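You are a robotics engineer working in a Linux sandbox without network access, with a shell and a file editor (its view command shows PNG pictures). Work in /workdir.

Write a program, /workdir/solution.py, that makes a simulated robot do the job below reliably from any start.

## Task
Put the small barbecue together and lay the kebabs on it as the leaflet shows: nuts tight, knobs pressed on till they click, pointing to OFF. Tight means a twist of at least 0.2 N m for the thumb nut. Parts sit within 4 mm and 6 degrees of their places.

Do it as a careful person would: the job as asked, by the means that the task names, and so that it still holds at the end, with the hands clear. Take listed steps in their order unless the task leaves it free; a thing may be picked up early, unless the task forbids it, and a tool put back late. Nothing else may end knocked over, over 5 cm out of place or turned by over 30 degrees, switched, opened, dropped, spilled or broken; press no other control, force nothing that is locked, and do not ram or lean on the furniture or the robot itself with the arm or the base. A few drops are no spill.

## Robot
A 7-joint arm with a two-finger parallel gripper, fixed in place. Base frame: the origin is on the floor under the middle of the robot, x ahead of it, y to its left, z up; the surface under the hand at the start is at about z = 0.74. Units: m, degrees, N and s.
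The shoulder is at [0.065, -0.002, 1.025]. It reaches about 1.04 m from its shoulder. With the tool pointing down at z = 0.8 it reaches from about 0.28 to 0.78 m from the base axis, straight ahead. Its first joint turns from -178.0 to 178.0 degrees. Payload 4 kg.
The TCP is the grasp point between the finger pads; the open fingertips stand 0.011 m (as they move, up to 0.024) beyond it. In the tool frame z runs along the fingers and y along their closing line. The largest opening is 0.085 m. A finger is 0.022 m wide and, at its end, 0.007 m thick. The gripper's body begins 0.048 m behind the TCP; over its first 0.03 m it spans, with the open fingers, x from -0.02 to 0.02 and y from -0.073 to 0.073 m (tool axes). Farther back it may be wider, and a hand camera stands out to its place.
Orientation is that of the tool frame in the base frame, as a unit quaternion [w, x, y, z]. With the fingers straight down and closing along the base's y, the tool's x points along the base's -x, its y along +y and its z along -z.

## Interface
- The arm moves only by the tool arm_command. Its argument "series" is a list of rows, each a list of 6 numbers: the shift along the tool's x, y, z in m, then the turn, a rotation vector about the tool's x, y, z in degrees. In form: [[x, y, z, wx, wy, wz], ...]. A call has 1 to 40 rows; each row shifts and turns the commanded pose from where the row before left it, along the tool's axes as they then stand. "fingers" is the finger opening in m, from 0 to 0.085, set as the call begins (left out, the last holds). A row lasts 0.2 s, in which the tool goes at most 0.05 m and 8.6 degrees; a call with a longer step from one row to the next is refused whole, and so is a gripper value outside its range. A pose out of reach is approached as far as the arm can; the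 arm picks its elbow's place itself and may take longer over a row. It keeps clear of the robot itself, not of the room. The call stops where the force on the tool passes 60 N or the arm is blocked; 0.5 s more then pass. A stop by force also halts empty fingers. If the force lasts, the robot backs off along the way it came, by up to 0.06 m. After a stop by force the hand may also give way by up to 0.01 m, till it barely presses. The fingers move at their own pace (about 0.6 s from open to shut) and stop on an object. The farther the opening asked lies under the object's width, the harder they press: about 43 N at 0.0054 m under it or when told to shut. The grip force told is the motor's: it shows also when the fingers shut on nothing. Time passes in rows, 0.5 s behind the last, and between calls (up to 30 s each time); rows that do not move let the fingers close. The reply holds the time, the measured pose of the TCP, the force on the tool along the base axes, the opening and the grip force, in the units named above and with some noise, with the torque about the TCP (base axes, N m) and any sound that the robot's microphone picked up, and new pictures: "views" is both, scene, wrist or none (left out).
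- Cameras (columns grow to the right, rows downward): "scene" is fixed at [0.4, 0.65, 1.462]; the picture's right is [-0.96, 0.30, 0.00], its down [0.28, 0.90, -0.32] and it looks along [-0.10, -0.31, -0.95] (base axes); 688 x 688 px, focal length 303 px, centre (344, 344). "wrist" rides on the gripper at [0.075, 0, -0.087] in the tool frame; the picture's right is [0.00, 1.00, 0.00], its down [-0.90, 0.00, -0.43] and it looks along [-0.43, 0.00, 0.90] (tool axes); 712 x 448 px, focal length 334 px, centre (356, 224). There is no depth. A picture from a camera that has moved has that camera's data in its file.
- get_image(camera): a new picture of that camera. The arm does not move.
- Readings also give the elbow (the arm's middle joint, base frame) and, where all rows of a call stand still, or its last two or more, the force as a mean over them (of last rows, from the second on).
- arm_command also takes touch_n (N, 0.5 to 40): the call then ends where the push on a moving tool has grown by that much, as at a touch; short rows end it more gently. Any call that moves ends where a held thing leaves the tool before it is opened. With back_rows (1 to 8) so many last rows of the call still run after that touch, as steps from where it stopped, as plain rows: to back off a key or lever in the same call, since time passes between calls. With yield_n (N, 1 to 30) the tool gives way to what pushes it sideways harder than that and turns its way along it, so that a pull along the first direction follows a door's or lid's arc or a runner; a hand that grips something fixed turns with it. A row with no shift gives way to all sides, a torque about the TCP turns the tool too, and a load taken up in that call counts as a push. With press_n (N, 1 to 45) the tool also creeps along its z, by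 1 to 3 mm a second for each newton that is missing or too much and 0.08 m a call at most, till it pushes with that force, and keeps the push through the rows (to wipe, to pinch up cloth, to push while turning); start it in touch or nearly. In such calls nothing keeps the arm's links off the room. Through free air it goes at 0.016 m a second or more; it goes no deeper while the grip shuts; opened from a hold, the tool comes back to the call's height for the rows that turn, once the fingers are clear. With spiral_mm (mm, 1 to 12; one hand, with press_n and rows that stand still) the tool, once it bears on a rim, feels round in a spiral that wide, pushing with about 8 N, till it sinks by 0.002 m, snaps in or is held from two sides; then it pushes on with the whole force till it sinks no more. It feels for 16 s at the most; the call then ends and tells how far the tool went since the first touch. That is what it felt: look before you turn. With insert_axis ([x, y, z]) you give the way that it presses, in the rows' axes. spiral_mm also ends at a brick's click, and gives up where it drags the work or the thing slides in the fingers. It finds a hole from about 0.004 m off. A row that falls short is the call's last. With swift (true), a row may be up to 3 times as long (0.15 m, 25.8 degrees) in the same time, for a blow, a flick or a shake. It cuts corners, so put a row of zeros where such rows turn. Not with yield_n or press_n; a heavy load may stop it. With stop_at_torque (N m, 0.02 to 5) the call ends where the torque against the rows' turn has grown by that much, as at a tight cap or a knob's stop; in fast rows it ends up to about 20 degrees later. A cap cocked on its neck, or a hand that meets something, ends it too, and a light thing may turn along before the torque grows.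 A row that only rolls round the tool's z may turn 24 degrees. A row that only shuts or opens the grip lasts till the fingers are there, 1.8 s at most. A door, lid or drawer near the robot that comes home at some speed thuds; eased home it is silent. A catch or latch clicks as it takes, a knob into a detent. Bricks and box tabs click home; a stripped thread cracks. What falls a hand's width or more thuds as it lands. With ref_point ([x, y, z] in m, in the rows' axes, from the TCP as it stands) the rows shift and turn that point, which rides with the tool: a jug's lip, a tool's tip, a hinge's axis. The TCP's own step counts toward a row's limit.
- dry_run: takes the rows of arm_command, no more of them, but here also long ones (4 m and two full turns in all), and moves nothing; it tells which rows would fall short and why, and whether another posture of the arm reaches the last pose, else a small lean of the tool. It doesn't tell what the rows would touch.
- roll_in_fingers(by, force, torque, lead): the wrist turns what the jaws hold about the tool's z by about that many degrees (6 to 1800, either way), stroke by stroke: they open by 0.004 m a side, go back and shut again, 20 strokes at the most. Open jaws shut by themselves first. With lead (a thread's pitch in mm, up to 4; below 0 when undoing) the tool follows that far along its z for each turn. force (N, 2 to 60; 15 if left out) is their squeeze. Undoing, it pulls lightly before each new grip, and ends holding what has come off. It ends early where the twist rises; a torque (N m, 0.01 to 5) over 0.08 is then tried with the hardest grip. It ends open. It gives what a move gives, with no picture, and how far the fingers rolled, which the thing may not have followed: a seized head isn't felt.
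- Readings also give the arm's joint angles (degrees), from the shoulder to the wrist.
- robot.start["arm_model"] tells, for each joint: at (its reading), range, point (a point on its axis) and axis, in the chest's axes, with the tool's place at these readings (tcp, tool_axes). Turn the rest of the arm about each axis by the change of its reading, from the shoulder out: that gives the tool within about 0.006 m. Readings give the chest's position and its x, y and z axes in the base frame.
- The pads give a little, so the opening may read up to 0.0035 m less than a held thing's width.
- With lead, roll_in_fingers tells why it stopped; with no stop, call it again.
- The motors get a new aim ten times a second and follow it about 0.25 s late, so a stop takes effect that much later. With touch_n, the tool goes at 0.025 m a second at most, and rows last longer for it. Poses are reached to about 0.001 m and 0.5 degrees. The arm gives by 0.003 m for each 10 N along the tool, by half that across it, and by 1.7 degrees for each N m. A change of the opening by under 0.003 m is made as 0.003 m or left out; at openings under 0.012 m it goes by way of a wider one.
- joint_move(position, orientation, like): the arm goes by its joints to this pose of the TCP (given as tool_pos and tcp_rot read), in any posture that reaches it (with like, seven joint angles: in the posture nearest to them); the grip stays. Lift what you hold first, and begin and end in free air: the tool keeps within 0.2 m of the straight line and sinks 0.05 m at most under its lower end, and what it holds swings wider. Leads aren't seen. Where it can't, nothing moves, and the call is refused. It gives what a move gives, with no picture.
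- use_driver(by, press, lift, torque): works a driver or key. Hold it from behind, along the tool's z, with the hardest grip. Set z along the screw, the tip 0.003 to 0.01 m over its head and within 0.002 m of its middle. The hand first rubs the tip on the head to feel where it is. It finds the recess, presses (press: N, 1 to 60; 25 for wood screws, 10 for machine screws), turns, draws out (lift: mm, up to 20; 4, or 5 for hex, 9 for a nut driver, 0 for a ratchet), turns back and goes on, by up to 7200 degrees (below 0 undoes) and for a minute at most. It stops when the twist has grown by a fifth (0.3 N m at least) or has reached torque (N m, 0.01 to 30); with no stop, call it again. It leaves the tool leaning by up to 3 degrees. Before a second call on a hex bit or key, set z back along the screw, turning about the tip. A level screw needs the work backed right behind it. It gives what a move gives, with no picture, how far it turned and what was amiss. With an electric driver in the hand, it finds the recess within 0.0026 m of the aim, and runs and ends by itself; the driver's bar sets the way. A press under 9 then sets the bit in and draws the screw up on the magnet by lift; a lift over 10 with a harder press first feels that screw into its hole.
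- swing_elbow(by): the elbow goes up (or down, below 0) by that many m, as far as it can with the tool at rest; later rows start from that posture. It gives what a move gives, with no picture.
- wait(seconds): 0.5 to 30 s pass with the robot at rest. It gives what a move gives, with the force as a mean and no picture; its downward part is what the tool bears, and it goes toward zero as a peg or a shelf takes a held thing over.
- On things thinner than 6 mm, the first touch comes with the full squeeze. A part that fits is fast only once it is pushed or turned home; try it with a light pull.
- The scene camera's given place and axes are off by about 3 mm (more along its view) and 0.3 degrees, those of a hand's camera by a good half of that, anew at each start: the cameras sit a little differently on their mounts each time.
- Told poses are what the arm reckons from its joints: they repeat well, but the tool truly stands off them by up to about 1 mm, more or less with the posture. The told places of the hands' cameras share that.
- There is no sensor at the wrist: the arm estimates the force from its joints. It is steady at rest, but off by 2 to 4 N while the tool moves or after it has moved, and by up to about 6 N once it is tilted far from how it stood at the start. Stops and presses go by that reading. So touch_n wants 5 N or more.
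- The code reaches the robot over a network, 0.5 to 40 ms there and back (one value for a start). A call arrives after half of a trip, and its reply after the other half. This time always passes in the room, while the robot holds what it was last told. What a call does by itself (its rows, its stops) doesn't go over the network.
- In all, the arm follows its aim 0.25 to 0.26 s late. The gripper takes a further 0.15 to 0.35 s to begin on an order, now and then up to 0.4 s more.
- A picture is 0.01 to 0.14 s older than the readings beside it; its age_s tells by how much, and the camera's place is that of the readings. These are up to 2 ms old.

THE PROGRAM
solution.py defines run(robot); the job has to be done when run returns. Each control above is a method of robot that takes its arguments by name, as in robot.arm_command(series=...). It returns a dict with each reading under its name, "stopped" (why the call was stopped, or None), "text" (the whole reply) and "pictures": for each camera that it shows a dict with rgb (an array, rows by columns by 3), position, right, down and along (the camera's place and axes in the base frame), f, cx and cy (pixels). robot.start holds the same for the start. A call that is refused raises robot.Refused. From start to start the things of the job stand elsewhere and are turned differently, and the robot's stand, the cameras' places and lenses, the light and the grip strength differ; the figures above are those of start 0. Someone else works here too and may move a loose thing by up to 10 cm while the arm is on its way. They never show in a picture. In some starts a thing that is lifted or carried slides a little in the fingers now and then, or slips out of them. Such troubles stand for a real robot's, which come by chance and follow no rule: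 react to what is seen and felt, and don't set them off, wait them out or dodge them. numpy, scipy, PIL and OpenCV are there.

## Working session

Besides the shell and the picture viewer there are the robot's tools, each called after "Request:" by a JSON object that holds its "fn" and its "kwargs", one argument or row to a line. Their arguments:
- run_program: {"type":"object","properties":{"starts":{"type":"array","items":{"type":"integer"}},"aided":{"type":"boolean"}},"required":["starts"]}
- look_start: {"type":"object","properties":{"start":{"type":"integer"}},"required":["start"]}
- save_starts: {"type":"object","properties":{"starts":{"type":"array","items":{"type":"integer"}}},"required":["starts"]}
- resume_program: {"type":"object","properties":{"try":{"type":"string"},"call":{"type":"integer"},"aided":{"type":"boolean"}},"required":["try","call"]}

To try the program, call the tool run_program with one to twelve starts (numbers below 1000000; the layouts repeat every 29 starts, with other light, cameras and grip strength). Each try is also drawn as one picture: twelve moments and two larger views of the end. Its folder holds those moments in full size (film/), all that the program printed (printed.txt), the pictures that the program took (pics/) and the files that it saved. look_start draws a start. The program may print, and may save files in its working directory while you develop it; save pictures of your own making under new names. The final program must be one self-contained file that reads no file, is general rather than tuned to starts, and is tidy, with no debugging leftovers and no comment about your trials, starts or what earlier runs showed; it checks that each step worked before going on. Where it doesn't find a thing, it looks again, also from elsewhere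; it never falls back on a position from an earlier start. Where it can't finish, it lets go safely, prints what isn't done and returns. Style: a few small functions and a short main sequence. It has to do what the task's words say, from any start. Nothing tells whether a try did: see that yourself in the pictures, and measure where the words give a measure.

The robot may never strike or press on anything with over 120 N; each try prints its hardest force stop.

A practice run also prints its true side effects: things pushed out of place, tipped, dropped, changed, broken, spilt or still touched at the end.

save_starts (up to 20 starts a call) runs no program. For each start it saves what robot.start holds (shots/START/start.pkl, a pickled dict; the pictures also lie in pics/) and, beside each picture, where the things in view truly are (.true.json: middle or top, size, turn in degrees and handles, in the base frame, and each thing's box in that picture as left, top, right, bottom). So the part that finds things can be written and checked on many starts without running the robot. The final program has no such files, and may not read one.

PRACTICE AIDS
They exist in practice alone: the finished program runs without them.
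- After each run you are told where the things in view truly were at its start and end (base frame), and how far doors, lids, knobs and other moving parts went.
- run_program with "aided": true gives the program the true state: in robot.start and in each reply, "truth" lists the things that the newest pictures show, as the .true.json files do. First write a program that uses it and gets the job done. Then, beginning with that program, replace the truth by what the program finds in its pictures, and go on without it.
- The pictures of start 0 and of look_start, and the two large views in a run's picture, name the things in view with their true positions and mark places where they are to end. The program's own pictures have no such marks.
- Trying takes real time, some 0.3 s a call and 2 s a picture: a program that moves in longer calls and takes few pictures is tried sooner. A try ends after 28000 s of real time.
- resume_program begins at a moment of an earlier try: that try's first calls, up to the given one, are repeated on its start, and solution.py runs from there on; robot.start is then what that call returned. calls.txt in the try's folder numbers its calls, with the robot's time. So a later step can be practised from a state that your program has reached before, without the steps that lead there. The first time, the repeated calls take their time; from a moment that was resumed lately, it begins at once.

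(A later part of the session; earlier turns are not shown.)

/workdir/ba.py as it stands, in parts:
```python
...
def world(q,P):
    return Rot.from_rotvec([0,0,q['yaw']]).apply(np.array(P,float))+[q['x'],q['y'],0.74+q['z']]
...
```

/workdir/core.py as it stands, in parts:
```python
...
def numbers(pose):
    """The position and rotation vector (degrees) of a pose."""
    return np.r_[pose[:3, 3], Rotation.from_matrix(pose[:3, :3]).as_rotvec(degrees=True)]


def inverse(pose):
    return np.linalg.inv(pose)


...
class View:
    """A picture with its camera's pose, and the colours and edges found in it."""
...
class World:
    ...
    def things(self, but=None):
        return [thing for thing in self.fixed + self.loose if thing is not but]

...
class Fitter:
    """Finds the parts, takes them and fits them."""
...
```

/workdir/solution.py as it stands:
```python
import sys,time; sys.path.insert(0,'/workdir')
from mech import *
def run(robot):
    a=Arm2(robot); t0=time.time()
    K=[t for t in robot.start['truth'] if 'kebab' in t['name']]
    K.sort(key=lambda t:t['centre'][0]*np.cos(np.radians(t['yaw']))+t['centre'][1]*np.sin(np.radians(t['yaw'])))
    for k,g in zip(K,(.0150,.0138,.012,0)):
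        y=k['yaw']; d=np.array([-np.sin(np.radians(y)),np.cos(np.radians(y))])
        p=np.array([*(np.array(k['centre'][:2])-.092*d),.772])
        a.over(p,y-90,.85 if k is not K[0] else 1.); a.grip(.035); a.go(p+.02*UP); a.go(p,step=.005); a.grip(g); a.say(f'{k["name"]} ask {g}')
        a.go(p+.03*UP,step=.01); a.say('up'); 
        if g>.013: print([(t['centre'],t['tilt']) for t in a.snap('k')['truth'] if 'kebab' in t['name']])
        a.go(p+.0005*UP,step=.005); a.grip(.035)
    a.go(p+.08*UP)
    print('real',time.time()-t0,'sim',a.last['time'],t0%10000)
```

View /workdir/v/a.png

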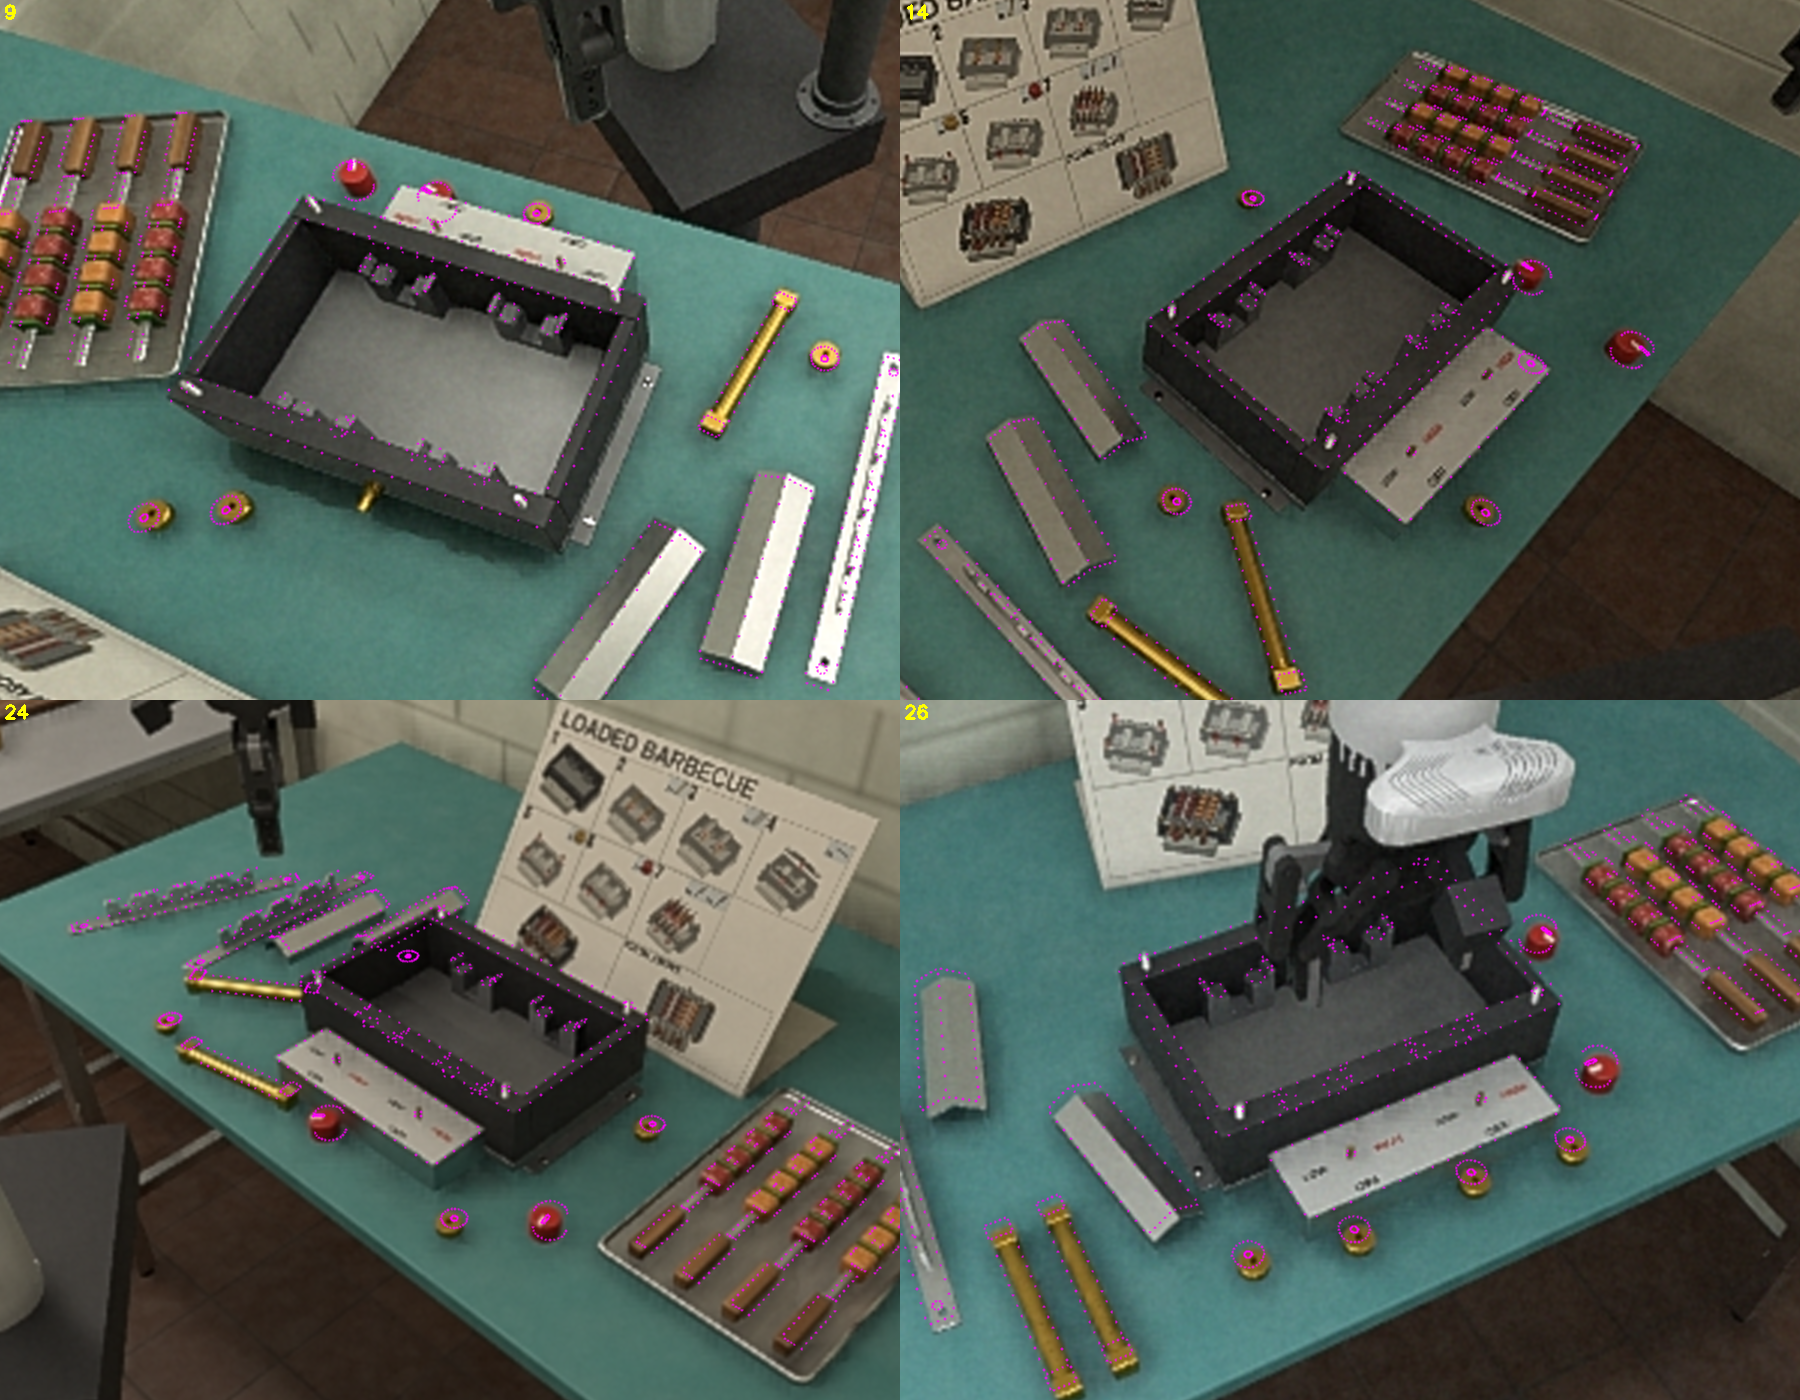

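```bash
cd /workdir && cat > hook.py <<'E'


# ======================= development hooks (not part of the final program)
import pickle as _pk, time as _tm, traceback as _tb
_LOG = open("log.txt", "w")
_state = {"n": 0, "f": None}
def _t(): return _state["f"].arm.reply["time"]
def _log(*a): print(f"{_t():7.1f}", *a, file=_LOG, flush=True)
def _mm(p): return (numbers(p) * [1e3, 1e3, 1e3, 1, 1, 1]).round(1).tolist()
_KEYS = ('time','tool_pos','tcp_rot','force','mean force','ft_torque','finger_gap','grip_force','joint angles','elbow','chest position','chest axes')
class _Robot:
    def __init__(s, r): s._r, s.start, s.Refused, s.calls = r, r.start, r.Refused, 0
    def __getattr__(s, name):
        def call(**kw):
            r = getattr(s._r, name)(**kw); s.calls += 1
            if name != "get_image":
                extra = [l for l in r["text"].split("\n") if l.split(":")[0] not in _KEYS and not l.startswith("joints allow")]
                o = {k: v for k, v in kw.items() if k not in ("series", "insert_axis")}
                print(f"{r['time']:7.1f}   #{s.calls} {name[:4]} {len(kw.get('series', ()))} {o} p{r['tool_pos']} F{r['force']} g{r['finger_gap']}/{r['grip_force']} j{r['joint angles']}", *extra, file=_LOG, flush=True)
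            else: _state["n"] = s.calls
            return r
        return call
_fit, _FITS, _VIEWS = fit, [], {}
def fit(view, shape, pose, spread, hiders=()):
    p, q = _fit(view, shape, pose, spread, hiders)
    _FITS.append((getattr(view, "n", -1), shape.name, inverse(view.camera) @ p, q, np.array(spread), inverse(view.camera) @ pose))
    if _state.get("say"): _log("     fit", getattr(view, "n", -1), shape.name, _mm(inverse(pose) @ p), round(q, 2))
    return p, q
_init = View.__init__
def _vinit(s, picture, tool=None, mount=None, gap=None):
    _init(s, picture, tool, mount, gap); s.n = picture.setdefault("n", _state["n"]); _VIEWS[s.n] = dict(tool=tool, mount=mount, gap=gap)
View.__init__ = _vinit
def _wrap(cls, name, after=None, say=False):
    f = getattr(cls, name)
    def g(s, *a, **k):
        _log(name, *[f"{x.where} {x.shape.name}" for x in a if isinstance(x, Step)]); old = _state.get("say"); _state["say"] = say
        try: r = f(s, *a, **k)
        except Setback as e: _log("SETBACK in", name, e); raise
        finally: _state["say"] = old
        if after: after(s, r, *a)
        return r
    setattr(cls, name, g)
def _dump(f):
    w = f.world
    _pk.dump(dict(mount=f.arm.mount, told=f.arm.told_mount, barbecue=w.barbecue, fixed=[(t.shape.name, t.pose) for t in w.fixed], loose=[(t.shape.name, t.pose) for t in w.loose], fits=_FITS, views=_VIEWS, first=_state.get("first")), open("state.pkl", "wb"))
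def _bear(f, r):
    _state["first"] = [(t.shape.name, t.pose) for t in f.world.things()]
    _log("mount", _mm(inverse(f.arm.told_mount) @ f.arm.mount), "bbq", _mm(f.world.barbecue), [sum(t.shape is s for t in f.world.loose) for s in LOOSE]); _dump(f)
_wrap(Fitter, "get_bearings", _bear)
_wrap(Fitter, "find", lambda f, r, st: _log("  found", _mm(r[0].pose), "grasp", _mm(r[1] @ FACE_DOWN)))
for _n in ("pick", "set_down", "recover", "click_on", "screw_down"): _wrap(Fitter, _n)
for _n in ("inspect", "line_up", "confirm"): _wrap(Fitter, _n, say=True)
_wrap(Fitter, "insert", lambda f, r, t: _log("  left", _mm(inverse(t) @ f.arm.pose @ f.held.pose)))
_wrap(Fitter, "do", lambda f, r, st: _dump(f))
_finit = Fitter.__init__
def _fi(s, robot): _finit(s, robot); _state["f"] = s
Fitter.__init__ = _fi
_run = run
def run(robot):
    t0 = _tm.time()
    try: _run(_Robot(robot))
    except Exception: print(_tb.format_exc()[-900:])
    _dump(_state["f"]); print("sim", _t(), "real", round(_tm.time() - t0))
E
cat > mk.py <<'E'
import sys,glob
s=''.join(open(f).read() for f in sorted(glob.glob('/workdir/src/*.py')))
if sys.argv[1]!='final': s+=open('/workdir/hook.py').read()+'\n'+'\n'.join(sys.argv[2:])+'\n'
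open('/workdir/solution.py','w').write(s); compile(s,'s','exec'); print(len(s.splitlines()))
E
python3 mk.py dev 'STEPS=[]'
```

```text
1303
```

Request:
{"fn": "run_program", "kwargs": {
  "starts": [0,9,11,12,14,15,16,18,24,25,26,27]
}}

```text
start 0: the program ran to its end; ended at 10 s after 3 calls; force stops 0; side effects: none; picture: runs/010_start0/film.png
truly, at the start (base frame, m): burner tube middle [0.206, 0.519, 0.75], turned 141.0 degrees; flame cover middle [0.164, 0.64, 0.754], turned -33.0 degrees; burner tube middle [0.072, 0.47, 0.75], turned -38.0 degrees; flame cover middle [0.327, 0.713, 0.754], turned -33.0 degrees; skewer rail middle [-0.057, 0.62, 0.755], turned -97.0 degrees; skewer rail middle [0.058, 0.577, 0.755], turned 56.0 degrees; lamb kebab middle [0.741, 0.135, 0.756], turned -32.0 degrees; lamb kebab middle [0.653, 0.19, 0.756], turned -32.0 degrees; chicken kebab middle [0.785, 0.107, 0.756], turned -32.0 degrees; chicken kebab middle [0.697, 0.162, 0.756], turned -32.0 degrees; gas knob middle [0.464, 0.139, 0.75], turned 65.0 degrees; gas knob middle [0.562, 0.192, 0.75], turned 38.0 degrees; thumb nut middle [0.17, 0.327, 0.748], turned 79.0 degrees; thumb nut middle [0.233, 0.275, 0.748], turned -122.0 degrees; thumb nut middle [0.654, 0.421, 0.748], turned -16.0 degrees
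truly, at the end (base frame, m): burner tube middle [0.206, 0.519, 0.75], turned 141.0 degrees; flame cover middle [0.164, 0.64, 0.754], turned -33.0 degrees; burner tube middle [0.072, 0.47, 0.75], turned -38.0 degrees; flame cover middle [0.327, 0.713, 0.754], turned -33.0 degrees; skewer rail middle [-0.057, 0.62, 0.755], turned -97.0 degrees; skewer rail middle [0.058, 0.577, 0.755], turned 56.0 degrees; lamb kebab middle [0.741, 0.135, 0.756], turned -32.0 degrees; lamb kebab middle [0.653, 0.19, 0.756], turned -32.0 degrees; chicken kebab middle [0.785, 0.107, 0.756], turned -32.0 degrees; chicken kebab middle [0.697, 0.162, 0.756], turned -32.0 degrees; gas knob middle [0.464, 0.139, 0.75], turned 65.0 degrees; gas knob middle [0.562, 0.192, 0.75], turned 38.0 degrees; thumb nut middle [0.17, 0.327, 0.748], turned 79.0 degrees; thumb nut middle [0.233, 0.275, 0.748], turned -122.0 degrees; thumb nut middle [0.654, 0.421, 0.748], turned -16.0 degrees
Stopped: stopped in row 30: the arm was blocked (arm near the robot's body); the commanded pose is now the measured one. Not done: 
sim 9.5 real 13

start 9: the simulator could not run this start; take another

start 11: the simulator could not run this start; take another

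start 12: the program did not end by itself; ended at 62 s after 20 calls; force stops 0; side effects: none; picture: runs/010_start12/film.png
truly, at the start (base frame, m): burner tube middle [0.628, 0.078, 0.75], turned -127.0 degrees; flame cover middle [0.791, -0.038, 0.754], turned -132.0 degrees; burner tube middle [0.632, 0.007, 0.75], turned -129.0 degrees; flame cover middle [0.852, -0.18, 0.754], turned 51.0 degrees; skewer rail middle [0.831, 0.186, 0.755], turned -69.0 degrees; skewer rail middle [0.738, 0.09, 0.755], turned -38.0 degrees; lamb kebab middle [0.254, -0.554, 0.756], turned -127.0 degrees; lamb kebab middle [0.317, -0.472, 0.756], turned -127.0 degrees; chicken kebab middle [0.222, -0.596, 0.756], turned -127.0 degrees; chicken kebab middle [0.285, -0.513, 0.756], turned -127.0 degrees; gas knob middle [0.259, -0.306, 0.75], turned 87.0 degrees; gas knob middle [0.448, -0.463, 0.75], turned -159.0 degrees; thumb nut middle [0.525, -0.055, 0.748], turned 140.0 degrees; thumb nut middle [0.542, -0.479, 0.748], turned 130.0 degrees; thumb nut middle [0.723, -0.301, 0.748], turned -29.0 degrees
truly, at the end (base frame, m): flame cover middle [0.791, -0.038, 0.754], turned -132.0 degrees; burner tube middle [0.632, 0.007, 0.75], turned -129.0 degrees; flame cover middle [0.852, -0.18, 0.754], turned 51.0 degrees; skewer rail middle [0.831, 0.186, 0.755], turned -69.0 degrees; skewer rail middle [0.738, 0.09, 0.755], turned -38.0 degrees; lamb kebab middle [0.254, -0.554, 0.756], turned -127.0 degrees; lamb kebab middle [0.317, -0.472, 0.756], turned -127.0 degrees; chicken kebab middle [0.222, -0.596, 0.756], turned -127.0 degrees; chicken kebab middle [0.285, -0.513, 0.756], turned -127.0 degrees; gas knob middle [0.259, -0.306, 0.75],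 turned 87.0 degrees; gas knob middle [0.448, -0.463, 0.75], turned -159.0 degrees; thumb nut middle [0.525, -0.055, 0.748], turned 140.0 degrees; thumb nut middle [0.647, -0.094, 0.748], turned -20.0 degrees; thumb nut middle [0.542, -0.479, 0.748], turned 130.0 degrees; thumb nut middle [0.723, -0.301, 0.748], turned -29.0 degrees; leaflet middle [0.771, -0.525, 0.873], turned -127.0 degrees

start 14: the program ran to its end; ended at 49 s after 21 calls; force stops 0; side effects: none; picture: runs/010_start14/film.png
truly, at the start (base frame, m): burner tube middle [0.226, 0.385, 0.75], turned -48.0 degrees; flame cover middle [0.391, 0.459, 0.754], turned -73.0 degrees; burner tube middle [0.271, 0.299, 0.75], turned -91.0 degrees; flame cover middle [0.502, 0.407, 0.754], turned -71.0 degrees; skewer rail middle [0.277, 0.628, 0.755], turned 39.0 degrees; skewer rail middle [0.254, 0.484, 0.755], turned -147.0 degrees; lamb kebab middle [0.79, -0.203, 0.756], turned -50.0 degrees; lamb kebab middle [0.724, -0.123, 0.756], turned -50.0 degrees; chicken kebab middle [0.824, -0.242, 0.756], turned -50.0 degrees; chicken kebab middle [0.757, -0.163, 0.756], turned -50.0 degrees; gas knob middle [0.442, -0.157, 0.75], turned -76.0 degrees; gas knob middle [0.551, -0.107, 0.75], turned 124.0 degrees; thumb nut middle [0.365, 0.348, 0.748], turned 63.0 degrees; thumb nut middle [0.303, 0.081, 0.748], turned -124.0 degrees; thumb nut middle [0.443, -0.042, 0.748], turned -156.0 degrees; thumb nut middle [0.723, 0.158, 0.748], turned -69.0 degrees
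truly, at the end (base frame, m): burner tube middle [0.226, 0.385, 0.75], turned -48.0 degrees; flame cover middle [0.391, 0.459, 0.754], turned -73.0 degrees; burner tube middle [0.271, 0.299, 0.75], turned -91.0 degrees; flame cover middle [0.502, 0.407, 0.754], turned -71.0 degrees; skewer rail middle [0.277, 0.628, 0.755], turned 39.0 degrees; skewer rail middle [0.254, 0.484, 0.755], turned -147.0 degrees; lamb kebab middle [0.79, -0.203, 0.756], turned -50.0 degrees; lamb kebab middle [0.724, -0.123, 0.756], turned -50.0 degrees; chicken kebab middle [0.824, -0.242, 0.756], turned -50.0 degrees; chicken kebab middle [0.757, -0.163, 0.756], turned -50.0 degrees; gas knob middle [0.442, -0.157, 0.75], turned -76.0 degrees; gas knob middle [0.551, -0.107, 0.75], turned 124.0 degrees; thumb nut middle [0.365, 0.348, 0.748], turned 63.0 degrees; thumb nut middle [0.303, 0.081, 0.748], turned -124.0 degrees; thumb nut middle [0.443, -0.042, 0.748], turned -156.0 degrees; thumb nut middle [0.723, 0.158, 0.748], turned -69.0 degrees
sim 48.6 real 621

start 15: the program ran to its end; ended at 8 s after 3 calls; force stops 0; side effects: none; picture: runs/010_start15/film.png
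truly, at the start (base frame, m): burner tube middle [0.046, 0.493, 0.75], turned -44.0 degrees; flame cover middle [0.231, 0.634, 0.754], turned -50.0 degrees; burner tube middle [0.114, 0.446, 0.75], turned -70.0 degrees; flame cover middle [0.277, 0.548, 0.754], turned 134.0 degrees; skewer rail middle [-0.014, 0.742, 0.755], turned 86.0 degrees; skewer rail middle [0.13, 0.652, 0.755], turned 38.0 degrees; lamb kebab middle [0.703, 0.098, 0.756], turned -43.0 degrees; lamb kebab middle [0.627, 0.169, 0.756], turned -43.0 degrees; chicken kebab middle [0.741, 0.063, 0.756], turned -43.0 degrees; chicken kebab middle [0.665, 0.134, 0.756], turned -43.0 degrees; gas knob middle [0.376, 0.091, 0.75], turned 127.0 degrees; gas knob middle [0.45, 0.123, 0.75], turned -130.0 degrees; thumb nut middle [0.12, 0.343, 0.748], turned 101.0 degrees; thumb nut middle [0.18, 0.262, 0.748], turned -85.0 degrees; thumb nut middle [0.438, 0.04, 0.748], turned 33.0 degrees; thumb nut middle [0.873, 0.049, 0.748], turned 117.0 degrees
truly, at the end (base frame, m): burner tube middle [0.046, 0.493, 0.75], turned -44.0 degrees; flame cover middle [0.231, 0.634, 0.754], turned -50.0 degrees; burner tube middle [0.114, 0.446, 0.75], turned -70.0 degrees; flame cover middle [0.277, 0.548, 0.754], turned 134.0 degrees; skewer rail middle [-0.014, 0.742, 0.755], turned 86.0 degrees; skewer rail middle [0.13, 0.652, 0.755], turned 38.0 degrees; lamb kebab middle [0.703, 0.098, 0.756], turned -43.0 degrees; lamb kebab middle [0.627, 0.169, 0.756], turned -43.0 degrees; chicken kebab middle [0.741, 0.063, 0.756], turned -43.0 degrees; chicken kebab middle [0.665, 0.134, 0.756], turned -43.0 degrees; gas knob middle [0.376, 0.091, 0.75], turned 127.0 degrees; gas knob middle [0.45, 0.123,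 0.75], turned -130.0 degrees; thumb nut middle [0.12, 0.343, 0.748], turned 101.0 degrees; thumb nut middle [0.18, 0.262, 0.748], turned -85.0 degrees; thumb nut middle [0.438, 0.04, 0.748], turned 33.0 degrees; thumb nut middle [0.873, 0.049, 0.748], turned 117.0 degrees
ution.py", line 960, in look_from
    self.travel(into_reach(pose), SAFE_HEIGHT)
    ~~~~~~~~~~~^^^^^^^^^^^^^^^^^^^^^^^^^^^^^^^
  File "solution.py", line 956, in travel
    if not self.arm.follow(route(self.arm.polar, to_polar(goal), body, self.world.things(), floor)):
           ~~~~~~~~~~~~~~~^^^^^^^^^^^^^^^^^^^^^^^^^^^^^^^^^^^^^^^^^^^^^^^^^^^^^^^^^^^^^^^^^^^^^^^^^
  File "solution.py", line 767, in follow
    self.reply = self.robot.arm_command(series=rows + [REST], **options)
                 ~~~~~~~~~~~~~~~~~~~~~~^^^^^^^^^^^^^^^^^^^^^^^^^^^^^^^^^
  File "solution.py", line 1253, in call
    r = getattr(s._r, name)(**kw); s.calls += 1
           ~~~~~~~~~~~~^^
Refused: row 1 steps farther than a row can; nothing moved

sim 8.0 real 12

start 16: the simulator could not run this start; take another

start 18: the simulator could not run this start; take another

start 24: the program ran to its end; ended at 76 s after 20 calls; force stops 0; side effects: none; picture: runs/010_start24/film.png
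truly, at the start (base frame, m): burner tube middle [0.297, 0.425, 0.75], turned 69.0 degrees; flame cover middle [0.394, 0.552, 0.754], turned -55.0 degrees; burner tube middle [0.279, 0.266, 0.75], turned -133.0 degrees; flame cover middle [0.5, 0.539, 0.754], turned -52.0 degrees; skewer rail middle [0.21, 0.653, 0.755], turned 16.0 degrees; skewer rail middle [0.336, 0.591, 0.755], turned 39.0 degrees; lamb kebab middle [0.814, -0.058, 0.756], turned -53.0 degrees; lamb kebab middle [0.752, 0.026, 0.756], turned -53.0 degrees; chicken kebab middle [0.845, -0.1, 0.756], turned -53.0 degrees; chicken kebab middle [0.783, -0.016, 0.756], turned -53.0 degrees; gas knob middle [0.368, 0.167, 0.75], turned -98.0 degrees; gas knob middle [0.564, -0.007, 0.75], turned -41.0 degrees; thumb nut middle [0.483, 0.453, 0.748], turned 78.0 degrees; thumb nut middle [0.2, 0.371, 0.748], turned 112.0 degrees; thumb nut middle [0.694, 0.102, 0.748], turned 48.0 degrees; thumb nut middle [0.475, 0.006, 0.748], turned -11.0 degrees
truly, at the end (base frame, m): burner tube middle [0.297, 0.425, 0.75], turned 69.0 degrees; flame cover middle [0.394, 0.552, 0.754], turned -55.0 degrees; burner tube middle [0.279, 0.266, 0.75], turned -133.0 degrees; flame cover middle [0.5, 0.539, 0.754], turned -52.0 degrees; skewer rail middle [0.21, 0.653, 0.755], turned 16.0 degrees; skewer rail middle [0.336, 0.591, 0.755], turned 39.0 degrees; lamb kebab middle [0.814, -0.058, 0.756], turned -53.0 degrees; lamb kebab middle [0.752, 0.026, 0.756], turned -53.0 degrees; chicken kebab middle [0.845, -0.1, 0.756], turned -53.0 degrees; chicken kebab middle [0.783, -0.016, 0.756], turned -53.0 degrees; gas knob middle [0.368, 0.167, 0.75], turned -98.0 degrees; gas knob middle [0.564, -0.007, 0.75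], turned -41.0 degrees; thumb nut middle [0.483, 0.453, 0.748], turned 78.0 degrees; thumb nut middle [0.2, 0.371, 0.748], turned 112.0 degrees; thumb nut middle [0.694, 0.102, 0.748], turned 48.0 degrees; thumb nut middle [0.475, 0.006, 0.748], turned -11.0 degrees
sim 76.5 real 617

start 25: the simulator could not run this start; take another

start 26: the simulator could not run this start; take another

start 27: the program ran to its end; ended at 48 s after 21 calls; force stops 0; side effects: none; picture: runs/010_start27/film.png
truly, at the start (base frame, m): burner tube middle [0.454, 0.253, 0.75], turned -81.0 degrees; flame cover middle [0.711, 0.398, 0.754], turned -84.0 degrees; burner tube middle [0.47, 0.346, 0.75], turned -74.0 degrees; flame cover middle [0.67, 0.274, 0.754], turned 86.0 degrees; skewer rail middle [0.488, 0.515, 0.755], turned 12.0 degrees; skewer rail middle [0.593, 0.458, 0.755], turned 7.0 degrees; lamb kebab middle [0.621, -0.418, 0.756], turned -71.0 degrees; lamb kebab middle [0.587, -0.32, 0.756], turned -71.0 degrees; chicken kebab middle [0.638, -0.467, 0.756], turned -71.0 degrees; chicken kebab middle [0.604, -0.369, 0.756], turned -71.0 degrees; gas knob middle [0.417, -0.059, 0.75], turned -10.0 degrees; gas knob middle [0.447, -0.144, 0.75], turned -123.0 degrees; thumb nut middle [0.373, 0.1, 0.748], turned 13.0 degrees; thumb nut middle [0.439, 0.193, 0.748], turned -45.0 degrees; thumb nut middle [0.74, -0.138, 0.748], turned -50.0 degrees; thumb nut middle [0.785, -0.082, 0.748], turned 59.0 degrees
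truly, at the end (base frame, m): burner tube middle [0.454, 0.253, 0.75], turned -81.0 degrees; flame cover middle [0.711, 0.398, 0.754], turned -84.0 degrees; burner tube middle [0.47, 0.346, 0.75], turned -74.0 degrees; flame cover middle [0.67, 0.274, 0.754], turned 86.0 degrees; skewer rail middle [0.488, 0.515, 0.755], turned 12.0 degrees; skewer rail middle [0.593, 0.458, 0.755], turned 7.0 degrees; lamb kebab middle [0.621, -0.418, 0.756], turned -71.0 degrees; lamb kebab middle [0.587, -0.32, 0.756], turned -71.0 degrees; chicken kebab middle [0.638, -0.467, 0.756], turned -71.0 degrees; chicken kebab middle [0.604, -0.369, 0.756], turned -71.0 degrees; gas knob middle [0.417, -0.059, 0.75], turned -10.0 degrees; gas knob middle [0.447, -0.144, 0.75], turned -123.0 degrees; thumb nut middle [0.373, 0.1, 0.748], turned 13.0 degrees; thumb nut middle [0.439, 0.193, 0.748], turned -45.0 degrees; thumb nut middle [0.74, -0.138, 0.748], turned -50.0 degrees; thumb nut middle [0.785, -0.082, 0.748], turned 59.0 degrees
sim 47.6 real 611
```

```bash
cd /workdir; free -m; nproc; cat /sys/fs/cgroup/memory.max /sys/fs/cgroup/memory.events /sys/fs/cgroup/cpu.max 2>/dev/null; ls runs/010*; for s in 0 15 12 14; do echo == $s; cut -c1-250 runs/010_start$s/log.txt; done; tail -3 runs/010_start12/printed.txt
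```

```text
               total        used        free      shared  buff/cache   available
Mem:            3984         338        3678          13         183        3646
Swap:              0           0           0
2
runs/010_start0:
calls.txt
film
film.png
log.txt
pics
printed.txt
solution.py
state.pkl

runs/010_start11:
log.txt
pics
printed.txt
solution.py
state.pkl

runs/010_start12:
calls.txt
film
film.png
log.txt
pics
printed.txt
solution.py
state.pkl

runs/010_start14:
calls.txt
film
film.png
log.txt
pics
printed.txt
solution.py
state.pkl

runs/010_start15:
calls.txt
film
film.png
log.txt
pics
printed.txt
solution.py
state.pkl

runs/010_start16:
log.txt
pics
printed.txt
solution.py

runs/010_start18:
log.txt
pics
printed.txt
solution.py

runs/010_start24:
calls.txt
film
film.png
log.txt
pics
printed.txt
solution.py
state.pkl

runs/010_start25:
log.txt
pics
printed.txt
solution.py

runs/010_start26:
log.txt
pics
printed.txt
solution.py

runs/010_start27:
calls.txt
film
film.png
log.txt
pics
printed.txt
solution.py
state.pkl

runs/010_start9:
log.txt
pics
printed.txt
solution.py
== 0
    0.0 get_bearings
    8.6   #2 arm_ 30 {} p[0.0254, 0.5115, 1.0699] F[-0.5, 0.0, -1.3] g0.0852/0.1 j[96.1, 25.0, 1.0, 70.0, 2.5, 81.0, -34.4] stops so far: 1 stopped in row 30: the arm was blocked (arm near the robot's body); the commanded pose is now the measured one
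    8.6 SETBACK in get_bearings stopped in row 30: the arm was blocked (arm near the robot's body); the commanded pose is now the measured one
    9.5   #3 arm_ 2 {} p[0.0257, 0.5115, 1.07] F[-0.5, 0.1, -1.3] g0.0852/0.0 j[96.1, 25.0, 1.1, 70.0, 2.5, 81.0, -34.4] stops so far: 1
== 15
    0.0 get_bearings
    8.0   #2 arm_ 40 {} p[0.3981, 0.2973, 1.0714] F[-0.9, 1.2, 0.8] g0.0852/0.0 j[175.3, -42.9, 88.3, 81.9, 45.6, 96.6, 36.6] out of reach, approached as far as the arm can: row 26 (row 26: joint 1 at its end (1 is at the shoulder); short by 0.015 m 
== 12
    0.0 get_bearings
    8.0   #2 arm_ 27 {} p[0.6931, 0.1177, 1.0698] F[1.3, 0.5, 1.2] g0.0852/0.0 j[13.9, 50.5, 8.5, 23.6, -3.1, 103.0, -47.7]
   10.1   #4 arm_ 8 {} p[0.6931, 0.1177, 1.0707] F[0.6, -0.2, 0.9] g0.0852/0.0 j[35.4, 34.2, 20.6, 66.0, 19.9, 63.5, -64.5]
   17.8   #6 arm_ 36 {} p[0.2189, -0.476, 1.0696] F[0.4, -0.2, 0.8] g0.0852/0.0 j[-71.2, 10.0, 19.1, 102.4, -39.9, 51.3, 71.5]
   19.9   #8 arm_ 8 {} p[0.2199, -0.477, 1.0695] F[0.7, -0.4, 1.5] g0.0852/0.1 j[-59.1, 24.0, 22.8, 73.1, -12.3, 80.9, 42.8]
   24.2   #10 arm_ 19 {} p[0.4573, -0.1796, 1.0694] F[0.9, -0.4, 1.1] g0.0852/0.2 j[-13.8, 13.8, 12.5, 86.7, -1.8, 75.1, -12.2]
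   26.4   #12 arm_ 8 {} p[0.5124, -0.2238, 1.0698] F[0.7, -0.5, 1.8] g0.0852/0.0 j[-8.9, 6.8, 13.4, 103.8, 11.5, 39.3, -23.7]
   31.5   #14 arm_ 22 {} p[0.524, -0.2416, 0.9601] F[-1.2, 0.6, 0.7] g0.0852/0.0 j[-4.2, 36.9, 30.0, 75.5, -5.7, 73.3, -95.8]
   36.2   #16 arm_ 21 {} p[0.5239, -0.2341, 0.9121] F[0.1, -0.4, 1.7] g0.0852/0.0 j[-27.5, 28.0, -0.7, 97.2, 0.3, 42.6, 0.0]
   40.9   #18 arm_ 21 {} p[0.5292, -0.2289, 0.9611] F[0.5, -0.2, 0.4] g0.0852/0.1 j[-50.6, 38.7, -32.5, 74.4, 7.9, 73.1, 94.6]
   40.9 mount [0.2, 2.5, 1.6, 0.1, -0.1, 0.1] bbq [551.9, -255.3, 739.1, 0.0, 0.0, -38.2] [1, 2, 2, 2, 2, 2, 2, 4]
== 14
    0.0 get_bearings
   10.4   #2 arm_ 39 {} p[0.2122, 0.4191, 1.0703] F[1.5, -0.9, 0.1] g0.0851/0.0 j[58.5, 16.9, -18.7, 83.1, 8.9, 77.2, -47.3]
   12.4   #4 arm_ 7 {} p[0.2121, 0.4194, 1.0698] F[-1.7, -0.9, 1.0] g0.0851/0.0 j[72.6, 6.3, -19.4, 106.6, 40.3, 56.1, -80.8]
   21.0   #6 arm_ 40 {} p[0.6087, -0.1896, 1.0703] F[-1.3, 0.1, 0.2] g0.0851/0.0 j[-34.2, 26.3, 0.9, 77.0, -33.8, 66.6, 76.5]
   22.1   #7 arm_ 3 {} p[0.5986, -0.2356, 1.0698] F[-1.0, 0.6, 1.0] g0.0851/0.1 j[-39.9, 28.2, 0.7, 75.1, -36.2, 68.4, 82.2]
   24.3   #9 arm_ 8 {} p[0.5984, -0.2353, 1.0696] F[0.0, 0.0, 0.6] g0.0851/0.0 j[-21.6, 38.0, 10.2, 48.2, -10.3, 91.8, 59.4]
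   28.4   #11 arm_ 18 {} p[0.4051, 0.0926, 1.0705] F[0.0, -0.2, 1.0] g0.0851/0.0 j[15.1, 3.3, 1.6, 98.8, -1.4, 73.2, 17.2]
   30.4   #13 arm_ 7 {} p[0.466, 0.1267, 1.0695] F[-1.7, -0.5, 0.2] g0.0851/0.1 j[13.1, -3.4, 3.9, 114.3, -17.1, 40.4, 31.6]
   36.6   #15 arm_ 27 {} p[0.4843, 0.131, 0.962] F[1.4, -0.8, 0.6] g0.0851/0.1 j[34.2, 25.0, 13.4, 92.2, 6.7, 66.3, -106.8]
   41.4   #17 arm_ 21 {} p[0.4792, 0.1363, 0.912] F[-0.4, 0.0, 0.4] g0.0851/0.1 j[7.3, 20.2, -13.7, 111.3, 8.4, 37.2, -7.8]
   46.2   #19 arm_ 21 {} p[0.48, 0.1441, 0.9609] F[0.2, 0.2, 0.1] g0.0851/0.0 j[-17.5, 32.1, -44.9, 90.8, 11.3, 66.7, 90.5]
   46.2 mount [-1.6, 1.1, 4.0, 0.1, -0.1, 0.1] bbq [504.4, 149.4, 739.4, 0.0, 0.0, 30.5] [1, 2, 2, 2, 2, 2, 2, 4]
   48.6   #21 arm_ 9 {} p[0.48, 0.1441, 1.0703] F[0.2, 0.2, 0.4] g0.0851/0.1 j[-17.7, 26.9, -46.8, 76.9, 7.5, 84.4, 91.2]
```

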